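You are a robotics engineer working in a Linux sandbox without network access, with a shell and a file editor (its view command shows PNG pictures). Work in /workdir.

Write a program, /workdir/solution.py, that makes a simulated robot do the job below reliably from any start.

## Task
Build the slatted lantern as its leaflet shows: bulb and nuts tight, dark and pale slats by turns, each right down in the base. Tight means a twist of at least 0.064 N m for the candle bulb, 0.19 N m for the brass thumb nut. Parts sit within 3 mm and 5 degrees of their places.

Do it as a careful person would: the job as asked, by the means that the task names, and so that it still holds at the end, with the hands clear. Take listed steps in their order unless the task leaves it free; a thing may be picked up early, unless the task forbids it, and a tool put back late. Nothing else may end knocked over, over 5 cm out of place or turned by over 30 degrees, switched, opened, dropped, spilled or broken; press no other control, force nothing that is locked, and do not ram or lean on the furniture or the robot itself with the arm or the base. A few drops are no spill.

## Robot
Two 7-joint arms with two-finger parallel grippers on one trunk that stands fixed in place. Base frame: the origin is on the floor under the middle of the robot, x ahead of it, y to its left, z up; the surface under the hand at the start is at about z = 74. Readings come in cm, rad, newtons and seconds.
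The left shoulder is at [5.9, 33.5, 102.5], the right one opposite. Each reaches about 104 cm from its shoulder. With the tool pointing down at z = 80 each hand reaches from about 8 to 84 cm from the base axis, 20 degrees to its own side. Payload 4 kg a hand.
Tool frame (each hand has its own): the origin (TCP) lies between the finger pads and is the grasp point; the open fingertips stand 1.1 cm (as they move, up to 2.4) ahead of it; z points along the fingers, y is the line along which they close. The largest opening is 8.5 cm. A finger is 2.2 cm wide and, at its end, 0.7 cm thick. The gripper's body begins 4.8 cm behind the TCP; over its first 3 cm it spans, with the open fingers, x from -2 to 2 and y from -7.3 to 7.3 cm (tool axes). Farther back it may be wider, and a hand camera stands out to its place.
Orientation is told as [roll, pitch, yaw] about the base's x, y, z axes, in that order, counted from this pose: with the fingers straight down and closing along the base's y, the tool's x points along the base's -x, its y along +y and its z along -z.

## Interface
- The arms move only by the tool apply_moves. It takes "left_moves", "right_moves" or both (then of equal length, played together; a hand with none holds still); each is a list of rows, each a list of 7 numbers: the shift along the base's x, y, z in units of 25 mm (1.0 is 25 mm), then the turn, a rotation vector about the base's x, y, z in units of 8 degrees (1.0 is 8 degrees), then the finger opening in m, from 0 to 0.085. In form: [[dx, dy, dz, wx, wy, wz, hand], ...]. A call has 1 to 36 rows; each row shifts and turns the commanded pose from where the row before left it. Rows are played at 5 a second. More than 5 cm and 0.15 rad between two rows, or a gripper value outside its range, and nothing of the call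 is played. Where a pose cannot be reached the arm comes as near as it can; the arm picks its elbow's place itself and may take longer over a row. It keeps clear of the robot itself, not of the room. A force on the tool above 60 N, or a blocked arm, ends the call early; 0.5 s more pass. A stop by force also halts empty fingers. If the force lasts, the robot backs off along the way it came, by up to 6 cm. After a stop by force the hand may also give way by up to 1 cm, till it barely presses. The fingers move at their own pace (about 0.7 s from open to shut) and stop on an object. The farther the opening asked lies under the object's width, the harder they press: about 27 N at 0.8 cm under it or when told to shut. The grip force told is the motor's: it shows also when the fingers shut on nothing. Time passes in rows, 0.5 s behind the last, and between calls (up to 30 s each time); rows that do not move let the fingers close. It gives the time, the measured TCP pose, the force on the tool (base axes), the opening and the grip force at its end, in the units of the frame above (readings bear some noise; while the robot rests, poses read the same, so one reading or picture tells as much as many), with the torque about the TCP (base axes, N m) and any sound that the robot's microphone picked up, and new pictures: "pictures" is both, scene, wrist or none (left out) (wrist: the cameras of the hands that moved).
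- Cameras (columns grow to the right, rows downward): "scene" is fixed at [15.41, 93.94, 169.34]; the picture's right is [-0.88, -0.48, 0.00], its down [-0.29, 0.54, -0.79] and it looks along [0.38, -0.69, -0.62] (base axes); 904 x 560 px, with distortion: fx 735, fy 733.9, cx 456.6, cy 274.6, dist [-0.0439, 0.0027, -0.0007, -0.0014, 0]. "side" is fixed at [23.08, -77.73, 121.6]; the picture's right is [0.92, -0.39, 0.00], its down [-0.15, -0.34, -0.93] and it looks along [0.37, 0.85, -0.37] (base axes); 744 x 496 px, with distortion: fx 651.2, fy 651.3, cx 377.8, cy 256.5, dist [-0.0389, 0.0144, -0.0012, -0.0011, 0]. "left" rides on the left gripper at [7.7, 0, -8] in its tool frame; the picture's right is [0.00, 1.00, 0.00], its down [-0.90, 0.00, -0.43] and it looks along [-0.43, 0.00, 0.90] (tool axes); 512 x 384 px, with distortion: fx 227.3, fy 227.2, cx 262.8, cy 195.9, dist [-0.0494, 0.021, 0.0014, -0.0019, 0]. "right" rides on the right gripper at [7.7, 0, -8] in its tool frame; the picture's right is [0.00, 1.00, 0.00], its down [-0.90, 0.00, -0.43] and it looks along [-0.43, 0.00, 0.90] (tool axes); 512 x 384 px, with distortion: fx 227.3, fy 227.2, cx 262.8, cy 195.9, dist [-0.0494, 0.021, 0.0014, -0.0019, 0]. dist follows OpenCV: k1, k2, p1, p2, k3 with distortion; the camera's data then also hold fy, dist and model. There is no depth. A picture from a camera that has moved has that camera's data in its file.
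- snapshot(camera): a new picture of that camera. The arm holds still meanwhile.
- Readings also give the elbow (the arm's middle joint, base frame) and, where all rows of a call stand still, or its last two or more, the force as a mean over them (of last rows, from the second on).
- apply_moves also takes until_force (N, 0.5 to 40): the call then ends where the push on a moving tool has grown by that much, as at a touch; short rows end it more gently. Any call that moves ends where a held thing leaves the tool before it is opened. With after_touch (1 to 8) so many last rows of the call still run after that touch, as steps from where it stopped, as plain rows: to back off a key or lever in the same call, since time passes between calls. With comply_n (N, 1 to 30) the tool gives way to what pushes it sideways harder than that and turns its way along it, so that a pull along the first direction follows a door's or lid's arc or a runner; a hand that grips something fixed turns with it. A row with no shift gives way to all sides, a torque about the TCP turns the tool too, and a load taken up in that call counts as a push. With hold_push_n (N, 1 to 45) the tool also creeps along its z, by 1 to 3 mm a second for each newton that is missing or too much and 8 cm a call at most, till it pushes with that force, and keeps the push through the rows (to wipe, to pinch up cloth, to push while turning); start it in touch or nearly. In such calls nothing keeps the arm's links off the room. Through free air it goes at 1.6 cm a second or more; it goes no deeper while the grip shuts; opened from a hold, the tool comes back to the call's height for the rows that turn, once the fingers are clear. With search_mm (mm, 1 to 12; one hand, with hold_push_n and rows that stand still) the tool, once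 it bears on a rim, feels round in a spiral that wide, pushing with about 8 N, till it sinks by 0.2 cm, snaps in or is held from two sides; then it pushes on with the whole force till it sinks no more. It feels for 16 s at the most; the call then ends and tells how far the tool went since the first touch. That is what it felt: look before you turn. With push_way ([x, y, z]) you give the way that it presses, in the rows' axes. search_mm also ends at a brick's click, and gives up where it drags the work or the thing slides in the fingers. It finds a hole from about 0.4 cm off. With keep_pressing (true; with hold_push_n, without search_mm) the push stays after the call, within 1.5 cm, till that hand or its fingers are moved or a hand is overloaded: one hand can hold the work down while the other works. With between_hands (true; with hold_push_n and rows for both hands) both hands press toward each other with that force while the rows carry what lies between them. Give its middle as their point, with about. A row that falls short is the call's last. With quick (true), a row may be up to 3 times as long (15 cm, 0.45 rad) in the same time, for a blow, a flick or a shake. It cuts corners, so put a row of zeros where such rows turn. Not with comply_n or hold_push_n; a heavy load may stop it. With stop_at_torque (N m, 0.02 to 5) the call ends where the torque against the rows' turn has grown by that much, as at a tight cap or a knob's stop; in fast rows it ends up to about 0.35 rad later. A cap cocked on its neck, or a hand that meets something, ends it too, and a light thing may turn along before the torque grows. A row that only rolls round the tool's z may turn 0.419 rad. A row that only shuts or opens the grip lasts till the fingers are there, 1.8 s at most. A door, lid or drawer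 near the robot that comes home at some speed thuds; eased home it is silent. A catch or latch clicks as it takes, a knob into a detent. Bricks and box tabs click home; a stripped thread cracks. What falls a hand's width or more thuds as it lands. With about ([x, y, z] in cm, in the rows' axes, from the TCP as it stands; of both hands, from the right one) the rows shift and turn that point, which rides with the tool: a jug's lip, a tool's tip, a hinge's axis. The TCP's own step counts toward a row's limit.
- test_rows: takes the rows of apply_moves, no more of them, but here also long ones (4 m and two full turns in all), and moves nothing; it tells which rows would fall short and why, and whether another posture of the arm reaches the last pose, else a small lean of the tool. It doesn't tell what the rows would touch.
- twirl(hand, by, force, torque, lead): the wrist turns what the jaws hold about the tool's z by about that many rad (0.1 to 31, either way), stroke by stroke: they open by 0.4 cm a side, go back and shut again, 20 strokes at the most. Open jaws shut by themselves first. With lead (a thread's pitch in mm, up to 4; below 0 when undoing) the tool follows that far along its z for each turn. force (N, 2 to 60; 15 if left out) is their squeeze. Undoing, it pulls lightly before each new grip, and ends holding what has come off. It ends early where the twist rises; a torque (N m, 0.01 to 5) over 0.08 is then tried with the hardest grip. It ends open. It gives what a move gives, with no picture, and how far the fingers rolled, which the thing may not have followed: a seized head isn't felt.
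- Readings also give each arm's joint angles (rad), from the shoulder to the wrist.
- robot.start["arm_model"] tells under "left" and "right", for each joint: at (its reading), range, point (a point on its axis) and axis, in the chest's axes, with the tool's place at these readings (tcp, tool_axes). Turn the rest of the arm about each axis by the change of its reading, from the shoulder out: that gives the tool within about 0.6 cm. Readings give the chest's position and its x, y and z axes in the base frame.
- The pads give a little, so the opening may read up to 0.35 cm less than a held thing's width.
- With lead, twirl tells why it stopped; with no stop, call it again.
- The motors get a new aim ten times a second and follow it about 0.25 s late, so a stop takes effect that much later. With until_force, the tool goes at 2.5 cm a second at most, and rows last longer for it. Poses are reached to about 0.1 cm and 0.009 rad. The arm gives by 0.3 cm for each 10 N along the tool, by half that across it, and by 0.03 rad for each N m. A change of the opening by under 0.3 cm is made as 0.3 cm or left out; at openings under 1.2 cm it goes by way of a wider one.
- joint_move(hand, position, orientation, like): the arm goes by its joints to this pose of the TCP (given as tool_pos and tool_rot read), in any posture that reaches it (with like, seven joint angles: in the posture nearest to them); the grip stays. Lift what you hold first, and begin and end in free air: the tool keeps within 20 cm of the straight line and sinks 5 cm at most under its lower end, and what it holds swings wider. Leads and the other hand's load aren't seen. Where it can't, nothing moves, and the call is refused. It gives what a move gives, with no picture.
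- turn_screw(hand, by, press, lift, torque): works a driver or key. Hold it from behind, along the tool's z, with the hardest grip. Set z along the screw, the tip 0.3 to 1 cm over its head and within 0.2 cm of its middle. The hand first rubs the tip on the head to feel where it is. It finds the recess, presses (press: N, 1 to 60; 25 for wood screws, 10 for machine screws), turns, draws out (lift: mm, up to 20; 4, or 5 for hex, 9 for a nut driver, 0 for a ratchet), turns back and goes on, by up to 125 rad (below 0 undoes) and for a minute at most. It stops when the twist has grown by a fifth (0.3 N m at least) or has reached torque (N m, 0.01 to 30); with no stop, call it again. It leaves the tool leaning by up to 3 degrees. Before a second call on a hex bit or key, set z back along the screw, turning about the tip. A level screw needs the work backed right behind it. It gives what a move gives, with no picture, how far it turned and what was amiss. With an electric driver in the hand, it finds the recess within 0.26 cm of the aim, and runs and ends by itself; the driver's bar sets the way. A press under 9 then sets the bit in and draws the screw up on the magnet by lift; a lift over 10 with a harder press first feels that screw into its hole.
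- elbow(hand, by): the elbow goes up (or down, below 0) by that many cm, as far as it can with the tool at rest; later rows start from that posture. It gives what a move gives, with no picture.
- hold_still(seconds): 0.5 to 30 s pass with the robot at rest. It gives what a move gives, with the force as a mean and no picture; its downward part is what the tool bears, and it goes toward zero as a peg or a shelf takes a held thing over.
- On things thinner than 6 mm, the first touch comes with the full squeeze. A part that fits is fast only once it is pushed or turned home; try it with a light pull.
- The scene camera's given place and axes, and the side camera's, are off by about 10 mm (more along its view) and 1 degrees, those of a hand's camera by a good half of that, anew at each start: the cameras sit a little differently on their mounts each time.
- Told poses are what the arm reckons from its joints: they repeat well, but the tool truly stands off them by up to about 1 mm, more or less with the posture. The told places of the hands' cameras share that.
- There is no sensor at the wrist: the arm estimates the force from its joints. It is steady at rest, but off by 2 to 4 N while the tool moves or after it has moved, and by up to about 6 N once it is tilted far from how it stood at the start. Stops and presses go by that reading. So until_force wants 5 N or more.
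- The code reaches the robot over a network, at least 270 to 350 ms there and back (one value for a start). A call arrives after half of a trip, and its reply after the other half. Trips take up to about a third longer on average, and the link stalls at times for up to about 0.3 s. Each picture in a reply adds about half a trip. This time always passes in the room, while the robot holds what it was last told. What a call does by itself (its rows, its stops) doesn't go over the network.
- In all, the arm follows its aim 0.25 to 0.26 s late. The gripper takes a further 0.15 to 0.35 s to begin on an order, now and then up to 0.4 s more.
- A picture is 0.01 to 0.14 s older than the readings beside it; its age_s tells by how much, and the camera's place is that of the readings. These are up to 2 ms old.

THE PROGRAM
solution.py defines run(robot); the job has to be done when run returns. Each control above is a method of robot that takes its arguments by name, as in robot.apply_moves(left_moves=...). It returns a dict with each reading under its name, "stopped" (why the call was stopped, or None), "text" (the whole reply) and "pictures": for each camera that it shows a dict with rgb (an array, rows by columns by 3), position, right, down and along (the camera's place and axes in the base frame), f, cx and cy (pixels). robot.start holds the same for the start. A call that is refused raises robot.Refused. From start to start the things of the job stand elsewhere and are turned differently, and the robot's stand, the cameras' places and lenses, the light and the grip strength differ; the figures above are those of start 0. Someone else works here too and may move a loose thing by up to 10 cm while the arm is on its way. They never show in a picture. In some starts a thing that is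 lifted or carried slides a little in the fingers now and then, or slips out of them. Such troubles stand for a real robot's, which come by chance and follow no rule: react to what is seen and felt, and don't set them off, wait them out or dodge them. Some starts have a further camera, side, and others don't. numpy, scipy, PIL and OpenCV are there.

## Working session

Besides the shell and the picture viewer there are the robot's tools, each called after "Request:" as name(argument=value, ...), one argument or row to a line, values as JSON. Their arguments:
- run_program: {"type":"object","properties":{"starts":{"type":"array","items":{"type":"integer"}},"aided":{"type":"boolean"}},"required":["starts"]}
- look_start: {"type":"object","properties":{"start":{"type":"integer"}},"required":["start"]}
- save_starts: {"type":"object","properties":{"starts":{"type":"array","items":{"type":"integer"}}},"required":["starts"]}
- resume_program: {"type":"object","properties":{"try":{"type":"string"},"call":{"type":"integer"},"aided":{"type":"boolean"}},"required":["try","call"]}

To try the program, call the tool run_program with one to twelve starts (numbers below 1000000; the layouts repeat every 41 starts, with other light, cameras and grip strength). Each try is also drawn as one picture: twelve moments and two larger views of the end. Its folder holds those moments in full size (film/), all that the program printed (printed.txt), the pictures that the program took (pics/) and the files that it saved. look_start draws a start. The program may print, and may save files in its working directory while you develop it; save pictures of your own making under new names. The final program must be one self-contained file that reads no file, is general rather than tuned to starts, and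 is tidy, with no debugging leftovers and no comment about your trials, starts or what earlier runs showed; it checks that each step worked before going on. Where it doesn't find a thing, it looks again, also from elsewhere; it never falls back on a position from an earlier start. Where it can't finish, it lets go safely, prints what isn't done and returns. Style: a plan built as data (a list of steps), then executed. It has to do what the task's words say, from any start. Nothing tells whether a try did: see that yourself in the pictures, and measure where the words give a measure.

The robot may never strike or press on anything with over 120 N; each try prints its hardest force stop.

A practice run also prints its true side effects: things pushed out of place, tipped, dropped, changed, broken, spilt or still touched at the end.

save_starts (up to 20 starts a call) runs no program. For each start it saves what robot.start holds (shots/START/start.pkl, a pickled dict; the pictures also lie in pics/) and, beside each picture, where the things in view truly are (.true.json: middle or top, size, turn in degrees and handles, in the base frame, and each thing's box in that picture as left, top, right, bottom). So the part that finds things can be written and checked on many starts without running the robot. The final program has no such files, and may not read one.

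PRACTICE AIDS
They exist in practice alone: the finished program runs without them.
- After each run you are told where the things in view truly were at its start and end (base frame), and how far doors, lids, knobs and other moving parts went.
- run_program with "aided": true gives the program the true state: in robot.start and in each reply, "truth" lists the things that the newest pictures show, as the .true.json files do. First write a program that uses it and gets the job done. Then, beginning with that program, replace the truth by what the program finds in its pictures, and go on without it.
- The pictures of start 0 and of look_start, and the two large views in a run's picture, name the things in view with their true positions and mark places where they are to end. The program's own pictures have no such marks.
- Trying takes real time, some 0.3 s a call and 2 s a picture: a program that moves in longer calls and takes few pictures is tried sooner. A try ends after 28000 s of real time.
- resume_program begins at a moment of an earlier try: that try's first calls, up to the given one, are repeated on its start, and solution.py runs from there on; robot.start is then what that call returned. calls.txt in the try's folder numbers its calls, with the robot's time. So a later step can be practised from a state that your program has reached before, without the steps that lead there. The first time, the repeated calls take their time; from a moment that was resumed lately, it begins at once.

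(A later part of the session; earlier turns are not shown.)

```bash
cd /workdir/dev; cat src/a_geom.py src/b_arm.py
```

```text
import math
from dataclasses import dataclass, field, replace
from functools import cached_property, lru_cache
from itertools import combinations, islice, product, takewhile

import cv2
import numpy as np
from scipy import ndimage
from scipy.optimize import least_squares
from scipy.spatial.transform import Rotation

# ----------------------------------------------------------------------------------------------
# Poses and solids. Lengths are in cm, angles in rad; a pose is a 4 x 4 matrix.
# ----------------------------------------------------------------------------------------------

DEG = math.pi / 180
X, Y, Z = np.eye(3)
DOWN = np.diag([-1.0, 1.0, -1.0])


class Trouble(Exception):
    """A step did not work out."""


def unit(v):
    v = np.asarray(v, float)
    return v / np.maximum(np.linalg.norm(v, axis=-1, keepdims=True), 1e-12)


def length(v):
    return float(np.linalg.norm(v))


def wrap(angle, period=2 * math.pi):
    return (angle + period / 2) % period - period / 2


def turn(vector):
    return cv2.Rodrigues(np.asarray(vector, float))[0]


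def turn_vector(matrix):
    return Rotation.from_matrix(matrix).as_rotvec()


def turn_between(a, b):
    """The smallest turn that takes direction a to direction b."""
    axis = np.cross(a, b)
    if length(axis) < 1e-9:
        return np.eye(3) if np.dot(a, b) > 0 else turn(math.pi * unit(np.cross(a, [0.3, 0.9, 0.1])))
    return turn(unit(axis) * math.atan2(length(axis), np.dot(a, b)))


def angle_between(a, b):
    return math.atan2(length(np.cross(a, b)), np.dot(a, b))


def pose(position=(0, 0, 0), axes=None):
    result = np.eye(4)
    result[:3, 3] = position
    if axes is not None:
        result[:3, :3] = axes
    return result


def inverse(p):
    return pose(-p[:3, :3].T @ p[:3, 3], p[:3, :3].T)


def carry(p, points):
    return np.asarray(points, float) @ p[:3, :3].T + p[:3, 3]


def shifted(p, shift):
    return pose(shift) @ p


def turned(p, vector, about):
    return pose(about, turn(vector)) @ pose(-np.asarray(about)) @ p


def gap_between(a, b):
    """Distance and angle between two poses."""
    return length(a[:3, 3] - b[:3, 3]), length(turn_vector(a[:3, :3] @ b[:3, :3].T))


def heading(p):
    return math.atan2(p[1, 0], p[0, 0])


def tilt(p):
    return angle_between(p[:3, 2], Z)


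def facing(yaw, lean):
    """Tool axes with the fingers leaning from straight down toward yaw; the camera trails."""
    return turn(yaw * Z) @ turn(-lean * Y) @ DOWN


@dataclass
class Solid:
    """A box, a cylinder along z or an ellipsoid, by its middle pose and its half sizes."""
    form: str
    place: np.ndarray
    half: np.ndarray
    bore: float = 0.0

    def at(self, p):
        return Solid(self.form, p @ self.place, self.half, self.bore)

    def distance(self, points):
        local = (points - self.place[:3, 3]) @ self.place[:3, :3]
        if self.form == "egg":
            size = np.linalg.norm(local / self.half, axis=-1)
            return size * (size - 1) / np.maximum(np.linalg.norm(local / self.half ** 2, axis=-1), 1e-9)
        if self.form == "box":
            out = np.abs(local) - self.half
        else:
            out = np.stack([np.hypot(local[..., 0], local[..., 1]) - self.half[0],
                            np.abs(local[..., 2]) - self.half[2]], -1)
        return np.linalg.norm(np.maximum(out, 0), axis=-1) + np.minimum(out.max(-1), 0)

    def extent(self):
        reach = np.abs(self.place[:3, :3]) @ self.half
        return self.place[:3, 3] - reach, self.place[:3, 3] + reach

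    def skin(self, spacing):
        """Points spread over the surface."""
        ticks = [np.linspace(-h, h, max(2, math.ceil(2 * h / spacing) + 1)) for h in self.half]
        if self.form == "box":
            points = np.stack(np.meshgrid(*ticks), -1).reshape(-1, 3)
            return carry(self.place, points[(np.abs(points) >= self.half - 1e-9).any(1)])
        count = max(8, math.ceil(2 * math.pi * self.half[0] / spacing))
        angle, z = np.meshgrid(np.arange(count) * 2 * math.pi / count, ticks[2])
        radius = self.half[0] * (np.sqrt(np.maximum(1 - (z / self.half[2]) ** 2, 0)) if self.form == "egg" else 1)
        return carry(self.place, np.stack([radius * np.cos(angle), radius * np.sin(angle), z], -1).reshape(-1, 3))

    def blocks(self, eye, points, slack=0.08):
        """Which of the sight lines from the eye to the points pass through this solid."""
        half = np.maximum(self.half - slack, 0.02)
        start = (eye - self.place[:3, 3]) @ self.place[:3, :3] / half
        way = (points - eye) @ self.place[:3, :3] / half
        enter, leave = np.zeros(len(points)), np.ones(len(points))
        round_axes = {"box": 0, "rod": 2, "egg": 3}[self.form]
        if round_axes:
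            s, w = start[:round_axes], way[:, :round_axes]
            a, b = np.maximum((w * w).sum(1), 1e-12), w @ s
            root = np.sqrt(np.maximum(b * b - a * (s @ s - 1), 0))
            enter, leave = np.maximum(enter, (-b - root) / a), np.minimum(leave, (-b + root) / a)
        for k in range(round_axes, 3):
            w = np.where(np.abs(way[:, k]) < 1e-9, 1e-9, way[:, k])
            near, far = (-1 - start[k]) / w, (1 - start[k]) / w
            enter, leave = np.maximum(enter, np.minimum(near, far)), np.minimum(leave, np.maximum(near, far))
        blocked = leave > enter
        if self.bore:
            ends = [np.hypot(*(start[:2] + t[:, None] * way[:, :2]).T) * half[0] for t in (enter, leave)]
            blocked &= np.maximum(*ends) > self.bore + slack
        return blocked

    def outline(self, eye, spacing):
        """The edges that face the eye: points, directions, the way into the solid, and whether each is a contour."""
        eye, half, edges = carry(inverse(self.place), eye), self.half, []

        def ticks(size, least=1):
            count = max(least, round(size / spacing))
            return (np.arange(count)[:, None] + 0.5) / count

        def add(points, along, inward, faces):
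            columns = [np.broadcast_to(v, points.shape) for v in (points, along, inward, np.reshape(faces, (-1, 1)))]
            edges.append(np.stack(columns, 1)[columns[3][:, 0] > 0])

        if self.form == "box":
            for k, a, b in product(range(3), (-1, 1), (-1, 1)):
                u, v, w = np.roll(np.eye(3), -k, 0) * [[1], [a], [b]]
                if half[k] > 0.1:
                    add(half * (v + w + (2 * ticks(2 * half[k]) - 1) * u), u, -v - w,
                        sum(eye @ n > half @ np.abs(n) for n in (v, w)))
        else:
            angle = 2 * math.pi * ticks(2 * math.pi * half[0], 10)
            if self.form == "rod":
                out = np.cos(angle) * X + np.sin(angle) * Y
                for s in (-1, 1):
                    add(half * (out + s * Z), np.cross(Z, out), -out - s * Z, (out @ eye > half[0]) + int(s * eye[2] > half[2]))
                    side = math.atan2(eye[1], eye[0]) + s * math.acos(min(half[0] / max(length(eye[:2]), 1e-6), 1))
                    flank = np.array([math.cos(side), math.sin(side), 0])
                    add(half * (flank + (2 * ticks(2 * half[2]) - 1) * Z), Z, -flank, int(half[2] > 0.1 and length(eye[:2]) > half[0]))
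            else:
                angle = 2 * math.pi * ticks(math.pi * (half[0] + half[2]))
                ahead, far = unit(eye / half), length(eye / half)
                side = unit(np.cross(ahead, (0.01, 0.02, 1)))
                out = np.cos(angle) * side + np.sin(angle) * np.cross(ahead, side)
                add(half * (ahead / far + math.sqrt(max(1 - far ** -2, 0)) * out), unit(half * np.cross(ahead, out)), -half * out, 1)
        edges, axes = np.concatenate(edges), self.place[:3, :3].T
        return carry(self.place, edges[:, 0]), edges[:, 1] @ axes, edges[:, 2] @ axes, edges[:, 3, 0] == 1


def box(x, y, z):
    """A box between two bounds along each axis."""
    bounds = np.array([x, y, z], float)
    return Solid("box", pose(bounds.mean(1)), np.abs(bounds[:, 1] - bounds[:, 0]) / 2)


def rod(radius, low, high, x=0.0, y=0.0, form="rod", bore=0.0):
    return Solid(form, pose((x, y, (low + high) / 2)), np.array([radius, radius, (high - low) / 2]), bore)


def bar(a, b, half_x, half_y, form="box"):
    """A box or cylinder that runs from point a to point b."""
    a, b = np.asarray(a, float), np.asarray(b, float)
    return Solid(form, pose((a + b) / 2, turn_between(Z, unit(b - a))), np.array([half_x, half_y, length(b - a) / 2]))


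def clearance(points, margins, solids, cap=1.5):
    """The least room, beyond their margins, between some points and some solids."""
    points = points.reshape(-1, 3)
    margins = np.resize(margins, len(points))
    reach = cap + margins.max()
    low, high = points.min(0) - reach, points.max(0) + reach
    least = cap
    for solid in solids:
        a, b = solid.extent()
        if (a > high).any() or (b < low).any():
            continue
        near = ((points > a - reach) & (points < b + reach)).all(1)
        if near.any():
            least = min(least, (solid.distance(points[near]) - margins[near]).min())
    return least


# ----------------------------------------------------------------------------------------------
# The hand's shape, the arm's reach and its moves
# ----------------------------------------------------------------------------------------------

WIDEST = 8.5
FINGER_SOLIDS = 14                          # so many of the hand's solids lie ahead of its camera
FAR_REACH, NEAR_REACH = 72.6, 27.0          # shoulder to wrist
ROLL_RANGE = (-2.85, 3.3)                   # the last joint; the elbow swings out for the upper end
CAMERA_MOUNT = pose((7.7, 0, -8.05), turn(-0.445 * Y) @ turn(math.pi / 2 * Z))


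def fingertip(opening):
    """How far the fingertips stand ahead of the TCP."""
    return 1.1 + 0.93 * (math.sqrt(5.715 ** 2 - (opening / 2 - 0.49) ** 2) - 4.3)


@lru_cache(None)
def hand_solids(opening):
    """The hand in its tool frame, as pairs of a solid and the room to keep round it."""
    tip, half = fingertip(opening), opening / 2
    knuckle = 5.2 + 0.16 * opening, -6.3 - 0.27 * opening
    solids = []
    for s in (-1, 1):
        joint = (0, s * (half + 1.9), tip - 4.5)
        solids += [(box((-1.1, 1.1), (s * half, s * (half + 0.75)), (tip - 3.8, tip)), 0.08),
                   (box((-0.75, 0.75), (s * (half + 0.7), s * (half + 1.3)), (tip - 4.2, tip - 1.6)), 0.15),
                   (box((-1.9, 1.9), (s * (half + 0.1), s * (half + 1.6)), (tip - 5.3, tip - 3.9)), 0.25),
                   (box((-1.4, 1.4), (s * (half + 1.6), s * (half + 2.9)), (tip - 5.6, tip - 3.9)), 0.25),
                   (bar(joint, (0, s * knuckle[0], knuckle[1] - 0.6), 1.4, 0.7), 0.3),
                   (bar((0, s * (half + 0.8), tip - 4.8), (0, s * 1.3, -7.6), 1.9, 0.6), 0.3)]
    solids += [(box((-2, 2), (-4.2, 4.2), (-10, -6.5)), 0.4),
               (box((-2, 2), (-2, 2), (-6.5, -4.8)), 0.3),
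               (rod(3.9, -22, -9.7), 0.4),
               (rod(4.7, -35, -22), 0.8),
               (box((-5.8, -2), (-1.7, 1.7), (-11.8, -8)), 0.4),
               (box((3.5, 7.4), (-4.6, 4.6), (-16.3, -13.4)), 0.5),
               (bar((3.6, 0, -12.1), (7.2, 0, -10.2), 0.6, 0.6), 0.5),
               (bar((7.65, 0, -8.3), (8.75, 0, -10.9), 1.3, 1.4), 0.6)]
    return solids


@lru_cache(None)
def hand_skin(opening):
    """Points on the hand, and the room that each is to keep."""
    skins = [(solid.skin(0.75 if room < 0.2 else 1.0 if room < 0.7 else 1.8), room)
             for solid, room in hand_solids(opening)]
    return np.vstack([s for s, _ in skins]), np.concatenate([np.full(len(s), room) for s, room in skins])


def swing_and_yaw(axes):
    """Splits tool axes into a yaw about the vertical and the level turn that follows it."""
    swing = turn_between(-Z, axes[:, 2])
    return turn_vector(swing), heading(swing.T @ axes @ DOWN)


def line(a, b, step=2.0, turn_step=0.1):
    """Poses on the straight way from a to b, without a."""
    distance, angle = gap_between(a, b)
    count = max(1, math.ceil(max(distance / step, angle / turn_step)))
    vector = turn_vector(b[:3, :3] @ a[:3, :3].T)
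    return [pose(a[:3, 3] + t * (b[:3, 3] - a[:3, 3]), turn(t * vector) @ a[:3, :3])
            for t in np.arange(1, count + 1) / count]


class Arm:
    """One arm: what it can reach, what it was last told, and its moves."""

    def __init__(self, robot, side):
        self.robot, self.side = robot, side
        self.sign = 1 if side == "left" else -1
        model = robot.start["arm_model"][side]
        points = np.array(model["point"]) + robot.start["chest position"]
        tcp = np.array(model["tcp"]) + robot.start["chest position"]
        self.shoulder = points[1]
        self.links = length(points[3] - points[1]), length(points[5] - points[3]), length(tcp - points[5])
        self.read(robot.start)
        self.aim = self.tool.copy()
        self.grip = WIDEST
        self.held = None
        self.lens_error, self.white = np.eye(4), np.full(3, 150.0)
        self.flange = np.eye(3)
        self.flange = self.joint_axes(self.joints).T @ self.mirror(self.tool[:3, :3])

    def read(self, reply):
        def value(name):
            return np.array(reply[f"{self.side}_{name}"], float)
        self.reply = reply
        self.tool = pose(value("tool_pos"), Rotation.from_euler("xyz", value("tool_rot")).as_matrix() @ DOWN)
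        self.force, self.torque = value("contact_force"), value("torque")
        self.opening, self.squeeze = float(value("opening")), float(value("finger_force"))
        self.joints, self.elbow = value("joint angles"), value("elbow")

    # Reach

    def mirror(self, axes):
        flip = np.diag([1.0, self.sign, 1.0])
        return flip @ axes @ flip

    @staticmethod
    def joint_axes(joints):
        axes = np.eye(3)
        for angle, axis in zip(joints, (-Z, Y, Z, Y, Z, Y, Z)):
            axes = axes @ turn(angle * axis)
        return axes

    def wrist(self, tool):
        return tool[:3, 3] - self.links[2] * tool[:3, 2]

    def stretch(self, tool):
        return length(self.wrist(tool) - self.shoulder)

    def elbow_for(self, tool, swivel=0.5):
        """Where the elbow is when it is swung outward from its highest place by the swivel."""
        upper, fore, _ = self.links
        span = min(max(self.stretch(tool), 12.0), upper + fore - 0.01)
        along = unit(self.wrist(tool) - self.shoulder)
        out = unit(np.cross(Z, along))
        foot = (upper ** 2 - fore ** 2 + span ** 2) / (2 * span)
        away = math.cos(swivel) * np.cross(along, out) + math.sin(swivel) * self.sign * out
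        return self.shoulder + foot * along + math.sqrt(upper ** 2 - foot ** 2) * away

    def wrist_joints(self, tool):
        """The bend of the wrist and the roll of the last joint in the usual posture."""
        flip = np.array([1.0, self.sign, 1.0])
        fore = unit(self.wrist(tool) - self.elbow_for(tool)) * flip
        local = (self.mirror(tool[:3, :3]) @ self.flange.T).T @ fore
        roll = math.atan2(local[1], -local[0])
        return math.acos(np.clip(local[2], -1, 1)), (roll - ROLL_RANGE[1]) % (2 * math.pi) + ROLL_RANGE[1] - 2 * math.pi

    def strain(self, tool):
        """0 for an easy pose, rising to 1 at the limit of what the arm can do."""
        stretch = self.stretch(tool)
        bend, roll = self.wrist_joints(tool)
        return max(0.0, (stretch - FAR_REACH) / 4 + 1, (NEAR_REACH - stretch) / 6 + 1, (bend - 1.65) / 0.3,
                   (0.7 - bend) / 0.4, (roll - ROLL_RANGE[1]) / 0.5 + 1, (ROLL_RANGE[0] - roll) / 0.3 + 1)

    def within_reach(self, tool):
        """The pose, leaned toward the shoulder about its TCP as far as the reach demands."""
        inward = self.shoulder - tool[:3, 3]
        for _ in range(60):
            if self.stretch(tool) <= FAR_REACH and self.wrist_joints(tool)[0] < 1.92:
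                break
            tool = turned(tool, DEG * unit(np.cross(-tool[:3, 2], inward)), tool[:3, 3])
        return tool

    def sweep(self, a, b):
        """Poses from a to b that roll the hand the way round that its last joint allows."""
        (swing_a, yaw_a), (swing_b, yaw_b) = swing_and_yaw(a[:3, :3]), swing_and_yaw(b[:3, :3])
        first = self.wrist_joints(a)[1]
        if a is self.tool:
            first = self.joints[6] + wrap(first - self.joints[6])
        for pace, extra in product((1, 0.5, 2), (0, 2 * math.pi, -2 * math.pi)):
            yaw = wrap(yaw_b - yaw_a) + extra
            count = max(1, math.ceil(max(length(b[:3, 3] - a[:3, 3]) / 4, (abs(yaw) + length(swing_b - swing_a)) / 0.14)))
            path = [self.within_reach(pose(a[:3, 3] + t ** pace * (b[:3, 3] - a[:3, 3]),
                                           turn(swing_a + t ** pace * (swing_b - swing_a)) @ facing(yaw_a + t * yaw, 0)))
                    for t in np.arange(1, count + 1) / count]
            rolls = [first] + [self.wrist_joints(p)[1] for p in path]
            steady = np.unwrap(rolls)
            if abs(steady[-1] - rolls[-1]) < 1 and min(first, ROLL_RANGE[0]) - 0.15 < steady.min() <= steady.max() < max(first, ROLL_RANGE[1]) + 0.15:
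                return path
        return None

    def forearm(self, tool=None):
        if tool is None:
            return bar(self.wrist(self.tool), self.elbow, 5, 5, "rod")
        return bar(self.wrist(tool), self.elbow_for(tool), 5, 5, "rod")

    def solids(self, tool=None, opening=None):
        """The hand and the forearm, where they stand or at a pose."""
        hand = hand_solids(round(self.opening if opening is None else opening, 1))
        return [solid.at(self.tool if tool is None else tool) for solid, _ in hand] + [self.forearm(tool)]

    def load(self):
        """Where the held part is."""
        return self.tool @ self.held.offset

    def grips_something(self, width):
        return width - 0.3 < self.opening < width + 0.45

    # Moves

    def rows(self, path, rest=0):
        rows, last = [], self.aim
        for goal in path:
            rolls = length(goal[:3, 2] - last[:3, 2]) < 1e-6 and length(goal[:3, 3] - last[:3, 3]) < 0.01
            for p in line(last, goal, 4.8, 0.3 if rolls else 0.145):
                rows.append([*((p[:3, 3] - last[:3, 3]) / 2.5), *(turn_vector(p[:3, :3] @ last[:3, :3].T) / (8 * DEG))])
                last = p
        return [[float(v) for v in (*row, self.grip / 100)] for row in rows + [[0] * 6] * rest]

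    def follow(self, path, rest=0, **options):
        """Plays a path; tells why it ended early, or None."""
        rows = self.rows(path, rest)
        size = math.ceil(len(rows) / math.ceil(len(rows) / 36))
        for first in range(0, len(rows), size):
            self.read(self.robot.apply_moves(**{f"{self.side}_moves": rows[first:first + size]}, **options))
            if self.reply["stopped"]:
                break
        goal = path[-1] if path else self.aim
        distance, angle = gap_between(self.tool, goal)
        missed = "the arm fell short" if distance > 1.2 or angle > 0.07 else None
        self.aim = self.tool.copy() if self.reply["stopped"] or missed else goal.copy()
        return self.reply["stopped"] or missed

    def go(self, path, **options):
        """Plays a path through free air."""
        self.aim = self.tool.copy()
        why = self.follow(path, **options) if path else None
        if why:
            raise Trouble(f"the {self.side} arm stopped: {why}")
        if self.held and not self.grips_something(self.held.width):
            raise Trouble(f"the {self.held.part.kind.name} slipped out of the {self.side} hand")

    def nudge(self, goal, step=2.0, **options):
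        """A straight move by which the measured pose is to get to the goal; the arm's aims lie 1 mm and 0.5 deg apart."""
        swing = turn_vector(goal[:3, :3] @ self.tool[:3, :3].T)
        axes = turn(swing * (np.abs(swing) > 0.33 * DEG)) @ self.aim[:3, :3]
        return self.follow(line(self.aim, pose(self.aim[:3, 3] + np.round(goal[:3, 3] - self.tool[:3, 3], 1), axes), step), **options)

    def unwind(self):
        """Brings a shoulder that is folded over backward into the usual posture, in which the arm reaches farther."""
        if self.joints[1] < 0 and abs(self.joints[0]) > math.pi / 2:
            self.go(line(self.tool, shifted(self.tool, max(110 - self.tool[2, 3], 0) * Z)))
            like = wrap(self.joints * (1, -1, 1, 1, 1, 1, 1) + (math.pi, 0, math.pi, 0, 0, 0, 0))
            self.read(self.robot.joint_move(hand=self.side, position=self.reply[f"{self.side}_tool_pos"],
                                            orientation=self.reply[f"{self.side}_tool_rot"], like=like.tolist()))
            self.aim = self.tool.copy()

        self.grip = min(max(opening, 0.0), WIDEST)
        self.follow([], rest=1)
```

```bash
cd /workdir/dev; cat src/c_kit.py src/d_plan.py
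```

```text
# ----------------------------------------------------------------------------------------------
# The kit. A part's frame has its origin in the middle of its foot and z along its axis; the
# lantern's frame has its origin in the middle of the base's top face.
# ----------------------------------------------------------------------------------------------

PITCH = 5.8                                 # rods and slots stand this far from the middle
BASE_HEIGHT, SOCKET_TOP, ROD_TIP = 2.4, 3.0, 14.8
FRAME_FOOT, FRAME_TOP = 13.0, 14.0
MAT_THICKNESS = 1.0
QUARTERS = [turn(k * math.pi / 2 * Z) for k in range(4)]
CORNERS = [(q @ (PITCH, PITCH, 0))[:2] for q in QUARTERS]


# Colours against the mat's: the range of log lightness, of log red over blue and of log green over both.
MAT = ((-0.7, 0.3), (-0.12, 0.06), (-0.03, 0.03))
WOOD = ((-0.45, 0.45), (0.24, 0.46), (-0.022, 0.024))
BRASS = ((-0.9, 0.6), (0.25, 1.2), (0.06, 0.4))
BLACK = ((-1.4, -0.45), (-0.02, 0.17), (-0.07, 0.03))
WHITE = ((-0.7, 0.45), (0.08, 0.23), (-0.03, 0.012))
CREAM = ((-0.2, 0.55), (0.07, 0.34), (0.004, 0.055))
DARK = ((-0.95, -0.22), (0.22, 0.5), (-0.1, -0.015))
PALE = ((-0.6, 0.3), (0.25, 0.48), (0.008, 0.06))


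@dataclass(eq=False)
class Kind:
    name: str
    height: float
    solids: list
    colour: tuple
    holes: list = ()                        # their mouths, which look darker than the face round them
    spins: int = 24                         # turns about its axis that leave it the same
    tilts: tuple = (0,)                     # at which it may come to rest, in degrees
    raised: float = 0.4                     # how far above the mat it may be kept
    stand: list = ()                        # what it is kept on
    holds: list = ()                        # height of a grip, how far the fingertips pass it, width; the usual ones first
    usual: int = 1
    leans: tuple = (0, 5, 10, 15, 20, 30, 45, -10, -20, -30, -45)

    @lru_cache(None)
    def skin(self):
        return np.vstack([solid.skin(0.8) for solid in self.solids])

    @lru_cache(None)
    def core(self):
        """Points that show its colour from all sides."""
        bulk = max(solid.half.prod() for solid in self.solids)
        inner = [Solid(solid.form, solid.place, np.maximum(solid.half - 0.6, 0.01)).skin(1.3)
                 for solid in self.solids if solid.half.prod() > 0.25 * bulk]
        return np.unique(np.round(np.vstack(inner) * 2) / 2, axis=0)


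def mouths(radius, *heights):
    return [rod(radius, z, z) for z in heights]


def slot_mouth(x, y, z):
    return box((x - 0.38, x + 0.38), (y - 1.33, y + 1.33), (z, z))


def slot_mouths(z):
    return [slot_mouth(PITCH, y, z).at(pose(axes=q)) for q in QUARTERS for y in (-1.9, 1.9)]


SLAT_SHAPE = dict(height=17.7, solids=[box((-1.2, 1.2), (-0.25, 0.25), (0, 15.5)), box((-1.6, 1.6), (-0.25, 0.25), (15.5, 17.7))],
                  spins=2, tilts=(0, 90), holds=[(17.3, 0.9, 0.5), (17.5, 0.3, 0.5)], usual=2, leans=(15, 25, 35, 45, 55, 59, 63, 67))
COLLAR = Kind("brass collar", 1.4, [rod(2.83, 0, 1.38, bore=2.62)], BRASS, mouths(1.35, 0.22), tilts=(0, 20, 180),
              holds=[(0.9, 0.75, 5.66)])
BULB = Kind("candle bulb", 8.6, [rod(0.62, 0.1, 2.2), rod(1.72, 1.4, 8.6, form="egg")], CREAM, tilts=(0, 45, 82, 98),
            holds=[(5.3, 1.1, 3.45), (5.0, 0.9, 3.45), (5.0, 0.4, 3.45), (0.6, 0.5, 1.35), (0.2, 0.4, 1.35), (-0.3, 0.4, 1.35)], leans=(0,))
SHADE = Kind("opal shade", 11.0, [rod(2.5, 0, 11)], WHITE, mouths(2.22, 0, 11), tilts=(0, 90), holds=[(9.8, 1.2, 5.0)])
SLEEVE = Kind("corner sleeve", 13.0, [rod(0.79, 0, 13)], BLACK, mouths(0.38, 0, 13), tilts=(0, 90), stand=[rod(0.4, 0, 3.5)],
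              holds=[(11.8, 1.2, 1.55), (11.8, -0.25, 1.55)], leans=(0, 10, 20, 30, 40, 50))
FRAME = Kind("top frame", 1.0, [box((4, 7.5), (-7.5, 4), (0, 1)).at(pose(axes=q)) for q in QUARTERS], WOOD,
             slot_mouths(1) + [rod(0.38, 1, 1, x, y) for x, y in CORNERS], spins=4, raised=1.5,
             stand=[box((4.8, 6.8), (-8.8, 8.8), (-1.2, 0)).at(pose(axes=q)) for q in QUARTERS],
             holds=[(0.5, 1.0, 3.5), (0.6, 0.4, 3.5)], leans=(0, 10, 20, 30, -10, -20, -30))
NUT = Kind("thumb nut", 1.6, [rod(0.58, 0, 0.5), rod(1.18, 0.5, 1.6)], BRASS, mouths(0.32, 0, 1.6), tilts=(0, 38, 90, 140, 180),
           holds=[(1.05, 0.7, 2.4), (1.05, 0.3, 2.4)])
DARK_SLAT = Kind("dark slat", colour=DARK, **SLAT_SHAPE)
PALE_SLAT = Kind("pale slat", colour=PALE, **SLAT_SHAPE)
SLATS = (DARK_SLAT, PALE_SLAT)
KIT = {FRAME: 1, SLEEVE: 4, DARK_SLAT: 4, PALE_SLAT: 4, SHADE: 1, COLLAR: 1, BULB: 1, NUT: 4}
BASE = Kind("base", 0.0, [box((-7.5, 7.5), (-7.5, 7.5), (-BASE_HEIGHT, 0)), rod(1.2, 0, SOCKET_TOP)]
            + [rod(0.3, 0, ROD_TIP, x, y) for x, y in CORNERS], WOOD, slot_mouths(0) + mouths(0.73, SOCKET_TOP), spins=4)
RACK = Kind("slat rack", 3.25, [box((-10, 10), (-2.2, 2.2), (0, 3.25))], WOOD, spins=2)
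RACK_SLOTS = [pose((x, 0, 0.4), QUARTERS[1]) for x in (-7.5, -2.5, 2.5, 7.5)]
HOLDER = Kind("bulb holder", 2.2, [box((-2, 2), (-2, 2), (0, 2.2))], WOOD, mouths(0.7, 2.2), spins=4)
FINGERS = Kind("open fingers", 0.0, [solid for s in (-1, 1) for solid in (
    box((-1.08, 0.85), (s * 4.25, s * 4.4), (-2.7, 1.0)), box((0, 1.08), (s * 4.415, s * 4.91), (-2.7, 0.7)))], WOOD)
CLEATS = [box((7.5, 8.7), (-4.2, 4.2), (-BASE_HEIGHT, -1.2)).at(pose(axes=q)) for q in QUARTERS]


@dataclass(eq=False)
class Part:
    kind: Kind
    place: np.ndarray
    merit: float = 1.0                      # how well the pictures agreed with it
    seat: np.ndarray = None                 # where it belongs, once it is there for good

    def solids(self):
        return [solid.at(self.place) for solid in self.kind.solids]

    def middle(self):
        return carry(self.place, (0, 0, self.kind.height / 2))


@dataclass
class Hold:
    """A part in a hand, with its pose in the tool's frame."""
    part: Part
    offset: np.ndarray
    width: float


@dataclass
class Bench:
    """All that is known about the things on the table."""
    floor: float = 75.0                     # the mat's top; the table is at about 74
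    lantern: np.ndarray = None
    mat: Solid = None
    area: tuple = None                      # where loose parts are looked for
    surroundings: list = field(default_factory=list)
    fixtures: list = field(default_factory=list)
    parts: list = field(default_factory=list)

    def things(self, *without):
        """The solids that stand on the mat."""
        cleats = [] if self.lantern is None else [solid.at(self.lantern) for solid in CLEATS]
        return cleats + [solid for part in self.fixtures + self.parts if part not in without for solid in part.solids()]

    def solids(self, *without):
        return [self.mat, *self.surroundings, *self.things(*without)]

    def all(self, kind):
        return [part for part in self.fixtures + self.parts if part.kind is kind]

    def fitted(self, *kinds):
        return [part for part in self.parts if part.kind in kinds and part.seat is not None]

    def loose(self, *kinds):
        return [part for part in self.parts if part.kind in kinds and part.seat is None]

    def ceiling(self):
        """The height above which the way is free."""
        return self.floor + 20.0


# ----------------------------------------------------------------------------------------------
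# Choosing grips and ways
# ----------------------------------------------------------------------------------------------

RELEASE_PLAY = 0.9                          # how much wider the fingers open to let a part go


def grip_pose(kind, hold, lean):
    """The tool's pose in a part's frame; the fingers stay clear of what the part stands on."""
    height, depth, width = hold
    axes = facing(0, lean)
    tip = height * Z + depth * axes[:, 2]
    if hold is kind.holds[0] and kind is not FRAME:
        tip[2] = max(tip[2], 0.17 + 1.1 * abs(math.sin(lean)))
    return pose(tip - fingertip(width) * axes[:, 2], axes)


def grips(kind, makeshift=False):
    """The ways to hold a kind of part: a cost, the tool's pose in the part's frame and the width."""
    leans = sorted(range(-135, 136, 15), key=abs) if makeshift else kind.leans
    for rank, hold in enumerate(kind.holds if makeshift else kind.holds[:kind.usual]):
        for lean, side in product(np.array(leans) * DEG, (-5.75, 5.75) if kind is FRAME else (0,)):
            cost = 0.3 * rank if makeshift else 0.6 * rank + 0.5 * abs(lean) + 0.6 * (lean < 0)
            yield cost, shifted(grip_pose(kind, hold, lean), side * Y), hold[2]


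def spins(kind, place):
    """The poses in which a part is the same as at a place; one of them has its y axis level."""
    if kind.spins > 4:
        axis = place[:3, 2]
        side = unit(np.cross(Z, axis)) if abs(axis[2]) < math.cos(3 * DEG) else unit(np.cross(axis, X))
        place = pose(place[:3, 3], np.column_stack([np.cross(side, axis), side, axis]))
    return [place @ pose(axes=turn(2 * math.pi * k / kind.spins * Z)) for k in range(kind.spins)]


def twin(kind, place, like):
    """Of the poses in which a part is the same as at a place, the one that is turned most like another."""
    if kind.spins > 4:
        return pose(place[:3, 3], turn_between(like[:3, 2], place[:3, 2]) @ like[:3, :3])
    return min(spins(kind, place), key=lambda p: gap_between(p, like)[1])


def room_along(path, opening, solids, held=None, cap=1.5):
    """The least room that the hand, and what it holds, has along a path."""
    points, margins = hand_skin(round(opening, 1))
    if held is not None:
        load = carry(held.offset, held.part.kind.skin())
        points, margins = np.vstack([points, load]), np.concatenate([margins, np.full(len(load), 0.1)])
    least = cap
    for first in range(0, len(path), 4):
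        least = min(least, clearance(np.array([carry(p, points) for p in path[first:first + 4]]), margins, solids, cap))
        if least < -0.5:
            break
    return least


def room_between(arm, tools, other, other_tool):
    """The least room between one arm at some poses and the other at one."""
    points = np.vstack([carry(other_tool, hand_skin(WIDEST)[0][::2]), other.forearm(other_tool).skin(4)])
    return clearance(points, 0.5, [solid for tool in tools for solid in arm.solids(tool)], 4)


def rise_needed(tool, ceiling, held=None):
    lowest = carry(tool, hand_skin(WIDEST / 2)[0])[:, 2].min()
    if held is not None:
        lowest = min(lowest, carry(tool @ held.offset, held.part.kind.skin())[:, 2].min())
    return max(ceiling - lowest, 0.0)


def column(arm, foot, straight, rise, step=2.0):
    """Poses from a pose upward: upright as far as straight, then leaning as the reach demands."""
    rise = max(rise, straight)
    heights = np.unique(np.concatenate([np.linspace(0, straight, math.ceil(straight / step) + 1),
                                        np.linspace(straight, rise, math.ceil((rise - straight) / step) + 1)]))
    return [shifted(foot, h * Z) if h <= straight else arm.within_reach(shifted(foot, h * Z)) for h in heights]


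def column_cost(arm, bench, foot, straight, opening, held, bound, leeway):
    """What it costs to come down onto a pose and to leave it again; infinite where it cannot be done."""
    if foot[2, 2] > -0.3:
        return math.inf
    strain = max(arm.strain(foot), arm.strain(shifted(foot, straight * Z)))
    cost = 1.5 * strain ** 2 + 0.1 * abs(arm.wrist_joints(foot)[1] - 2.0) + 0.08 * max(-arm.sign * foot[1, 3] - 5, 0)
    if strain > 1 + leeway or cost >= bound:
        return math.inf
    solids = bench.solids(held.part)
    if room_along([foot], opening, solids, cap=0.1) < -leeway:
        return math.inf
    underside = carry(foot @ held.offset, held.part.kind.skin())[:, 2].min()
    tall = [solid for solid in solids if solid.extent()[1][2] > underside + 0.4]
    path = column(arm, foot, straight, rise_needed(foot, bench.ceiling(), held))
    cost += 0.3 * max(arm.strain(p) for p in path[::3]) ** 2 + gap_between(path[0], path[-1])[1]
    free = [p for p in path if p[2, 3] - foot[2, 3] > straight + 0.01]
    room = min(room_along(path, opening, tall), room_along(free, opening, tall, held))
    return math.inf if room < -leeway else cost + 0.6 * (1.5 - room) ** 2


def best_column(arm, bench, held, place, straight, opening, bound=math.inf, leeway=0.0):
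    """The cost and the tool's pose of the cheapest way to have a held part at a place; no pose where there is none."""
    best = bound, None
    tools = [p @ inverse(held.offset) for p in spins(held.part.kind, place)]
    for tool in sorted((tool for tool in tools if tool[2, 2] < -0.3), key=arm.strain):
        cost = column_cost(arm, bench, tool, straight, opening, held, best[0], leeway)
        if cost < best[0]:
            best = cost, tool
    return best


@dataclass
class Transfer:
    """How a part gets from where it lies to a place."""
    arm: Arm
    held: Hold
    pick: np.ndarray
    opening: float
    cost: float


def draw_out(kind):
    """How far a part is lifted straight up from where it was kept."""
    return 3.6 if kind in (SLEEVE, *SLATS) else 2.2 if kind in (BULB, FRAME) else 0.8


def best_transfer(arms, bench, parts, place, straight, makeshift=False):
    """The cheapest way to take one of the parts to a place, or None."""
    best, kind = None, parts[0].kind
    for arm, (cost, grip, width) in product(arms, list(grips(kind, makeshift))):
        bound = best.cost if best else math.inf
        holds = [Hold(part, inverse(grip), width) for part in parts]
        if not any((p @ grip)[2, 2] < -0.3 for part in parts for p in spins(kind, part.place)):
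            continue
        more, put = best_column(arm, bench, holds[0], place, straight, width + RELEASE_PLAY, bound - cost)
        for held, (play, extra) in product(holds, ((1.8, 0.0), (0.7, 0.5))) if put is not None else ():
            spent, opening = cost + more + extra, min(width + play, WIDEST)
            last, pick = best_column(arm, bench, held, held.part.place, draw_out(kind), opening, bound - spent)
            if pick is not None:
                bound = spent + last
                best = Transfer(arm, held, pick, opening, bound)
    return best


def best_stroke(arms, bench, nut):
    """The arm, and its poses from the first to the last, that turn a nut clockwise the farthest in one grip."""
    best = None, []
    solids, width = bench.solids(nut), NUT.holds[0][2]
    for lean, arm in product((0, 10, 15, 20, 25, 30, -15, -20, -25, -30), arms):
        grip = grip_pose(NUT, NUT.holds[0], lean * DEG)
        tools = [pose(nut.place[:3, 3], turn(-15 * k * DEG * Z)) @ grip for k in range(24)]
        rolls = [arm.wrist_joints(tool)[1] for tool in tools]
        easy = [arm.strain(tool) < 0.95 and roll < 3.0 for tool, roll in zip(tools, rolls)]
        if sum(easy) > len(best[1]):
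            free = [ok and room_along([tool], width + RELEASE_PLAY, solids, cap=0.1) >= 0 for ok, tool in zip(easy, tools)]
            for first in range(24):
                run = list(takewhile(lambda k: free[k] and (k == first or abs(rolls[k] - rolls[k - 1]) < 1),
                                     ((first + n) % 24 for n in range(24))))
                steps = (len(run) - 1) // 3 * 3
                if steps + 1 > max(len(best[1]), 1):
                    best = arm, [tools[k] for k in run[(len(run) - steps - 1) // 2:][:steps + 1]]
    return best


def openness(bench, points, *without):
    """How free some points on the mat are from its edges and from things, tall ones above all."""
    rooms = [solid.distance(points) - 0.1 * (solid.extent()[1][2] - bench.floor) for solid in bench.things(*without)]
    return np.min(rooms + [(bench.mat.half - np.abs(carry(inverse(bench.mat.place), points)))[:, :2].min(1) - 1], 0)


def best_shove(arms, bench, part):
    """The arm and the path on which its shut fingers push a part into the open; no arm where there is none."""
    skin, axis = carry(part.place, part.kind.skin()), part.place[:3, 2] * (1, 1, 0)
    ways = [way for way in (turn(k * 15 * DEG * Z) @ X for k in range(24)) if length(np.cross(way, axis)) < 0.45]
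    options, solids = [], bench.solids(part)
    for way, distance in product(ways, range(3, 14)):
        snug = clearance(np.array([skin + step * way for step in range(1, distance + 1)]), 0, bench.things(part), 0.1)
        gain = np.diff(openness(bench, part.middle() + np.outer((0, distance), way), part))[0]
        if snug > -0.5 and gain > 0.8:
            options.append((min(gain, 3) + 2 * snug - 0.1 * distance - length(np.cross(way, axis)), way, distance))
    for _, way, distance in sorted(options, key=lambda option: -option[0])[:25]:
        rear = skin[np.argmin(skin @ way)]
        best = 0.0, None, None
        for arm, yaw, lean in product(arms, range(0, 360, 30), (0, 12, 25)):
            axes = facing(yaw * DEG, lean * DEG)
            start = pose((*(rear - 2.2 * way)[:2], max(rear[2] - 0.6, bench.floor + 0.7)) - fingertip(0) * axes[:, 2], axes)
            path = line(start, shifted(start, (distance + 1.3) * way), 0.3)
            if max(arm.strain(start), arm.strain(path[-1])) < 0.9 and room_along([start], 0, part.solids()) > 0.1:
                ends = [p for end in (start, path[-1]) for p in column(arm, end, 1.0, rise_needed(end, bench.ceiling()))]
                worth = room_along(path[::3] + ends, 0, solids) / (1 + abs(way @ axes[:, 0]) + max(-arm.sign * start[1, 3], 0) / 10)
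                if worth > best[0]:
                    best = worth, arm, [start] + path
        if best[1]:
            return best[1:]
    return None, None


def route(arm, goal, bench, other):
    """A path from where the arm stands to a pose that keeps clear of the things and of the other arm, or None."""
    start, best, opening = arm.tool, (0.0, None), max(arm.grip, arm.opening)
    solids = bench.solids(arm.held and arm.held.part)

    def raised(p, extra):
        return arm.within_reach(shifted(p, rise_needed(p, bench.ceiling() + extra, arm.held) * Z))

    def drawn_in(p):
        return arm.within_reach(shifted(p, (arm.shoulder + (42, 0, 0) - p[:3, 3]) * (1, 0.5, 0)))

    def room(path):
        apart = room_between(arm, path[::3], other, other.tool)
        return min(room_along(path, opening, solids, arm.held), room_along(path, opening, other.solids(), arm.held, 3) / 2, apart / 2)

    high, back = (raised(start, 3), raised(goal, 3)), arm.within_reach(start @ pose(-7 * Z))
    aside = [arm.within_reach(shifted(p, 12 * arm.sign * Y)) for p in high]
    enough = min(1.2, room([start]), room([goal])) - 0.05
    for stops in ([], [raised(start, 0), raised(goal, 0)], high, [aside[0], aside[1], high[1]], [aside[0], aside[1]],
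                  [high[0], drawn_in(high[0]), drawn_in(high[1]), high[1]], [raised(start, 9), raised(goal, 9)],
                  [back, drawn_in(high[0]), drawn_in(high[1]), high[1]], [drawn_in(start), drawn_in(high[0]), drawn_in(high[1]), high[1]]):
        stops = [start, *(stop for stop in stops if max(gap_between(stop, start)) > 1e-4), goal]
        legs = [arm.sweep(a, b) for a, b in zip(stops, stops[1:]) if max(gap_between(a, b)) > 1e-4]
        if any(leg is None for leg in legs):
            continue
        path = [p for leg in legs for p in leg] or [goal]
        if min(arm.stretch(p) for p in path) < NEAR_REACH - 1:
            continue
        least = room([p for a, b in zip([start] + path, path) for p in line(a, b, 1.6, 0.1)])
        if least >= enough:
            return path
        if least > best[0]:
            best = least, path
    return best[1]


def best_lookout(arm, bench, worker, tools, held):
    """The pose from which the idle hand best sees a part that the other holds at some poses."""
    kind, solids = held.part.kind, bench.solids(held.part)
    places = [tool @ held.offset for tool in (tools[0], tools[-1])]
    target = np.mean([carry(place, (0, 0, 0.3 * kind.height)) for place in places], 0)
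    scenes = [(carry(place, kind.core()), worker.solids(tool, held.width) + bench.things(held.part))
              for place, tool in zip(places, (tools[0], tools[-1]))]

    def worth(tool):
        eye, along = (tool @ CAMERA_MOUNT)[:3, [3, 2]].T
        sight = unit(target - eye)
        if arm.strain(tool) > 0.9 or angle_between(sight, along) > 22 * DEG or length(target - eye) > 34:
            return 0.0
        shares = [1 - np.any([solid.blocks(eye, points, -0.1) for solid in screens], 0).mean() for points, screens in scenes]
        return (0.1 + 0.3 * shares[0] + 0.6 * shares[1]) * (0.4 + min(abs(sight @ tools[0][:3, 1]), 0.7)) * (2 - length(target - eye) / 60)

    options = [(1.25 * worth(arm.tool), arm.tool)]
    for yaw, lean, distance in product(range(0, 360, 15), (20, 35), (24, 30)):
        camera = pose(axes=facing(yaw * DEG, lean * DEG)) @ CAMERA_MOUNT
        tool = pose(target - distance * camera[:3, 2], camera[:3, :3]) @ inverse(CAMERA_MOUNT)
        options.append((worth(tool) * (1 - 0.15 * arm.strain(tool) - 0.02 * abs(arm.wrist_joints(tool)[1] - arm.joints[6])), tool))
    for value, tool in sorted(options, key=lambda option: -option[0]):
        if value > 0 and room_along([tool], WIDEST, solids) > 1.2 and room_between(worker, tools[::3] + tools[-1:], arm, tool) > 2.5:
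            return tool
    return None
```

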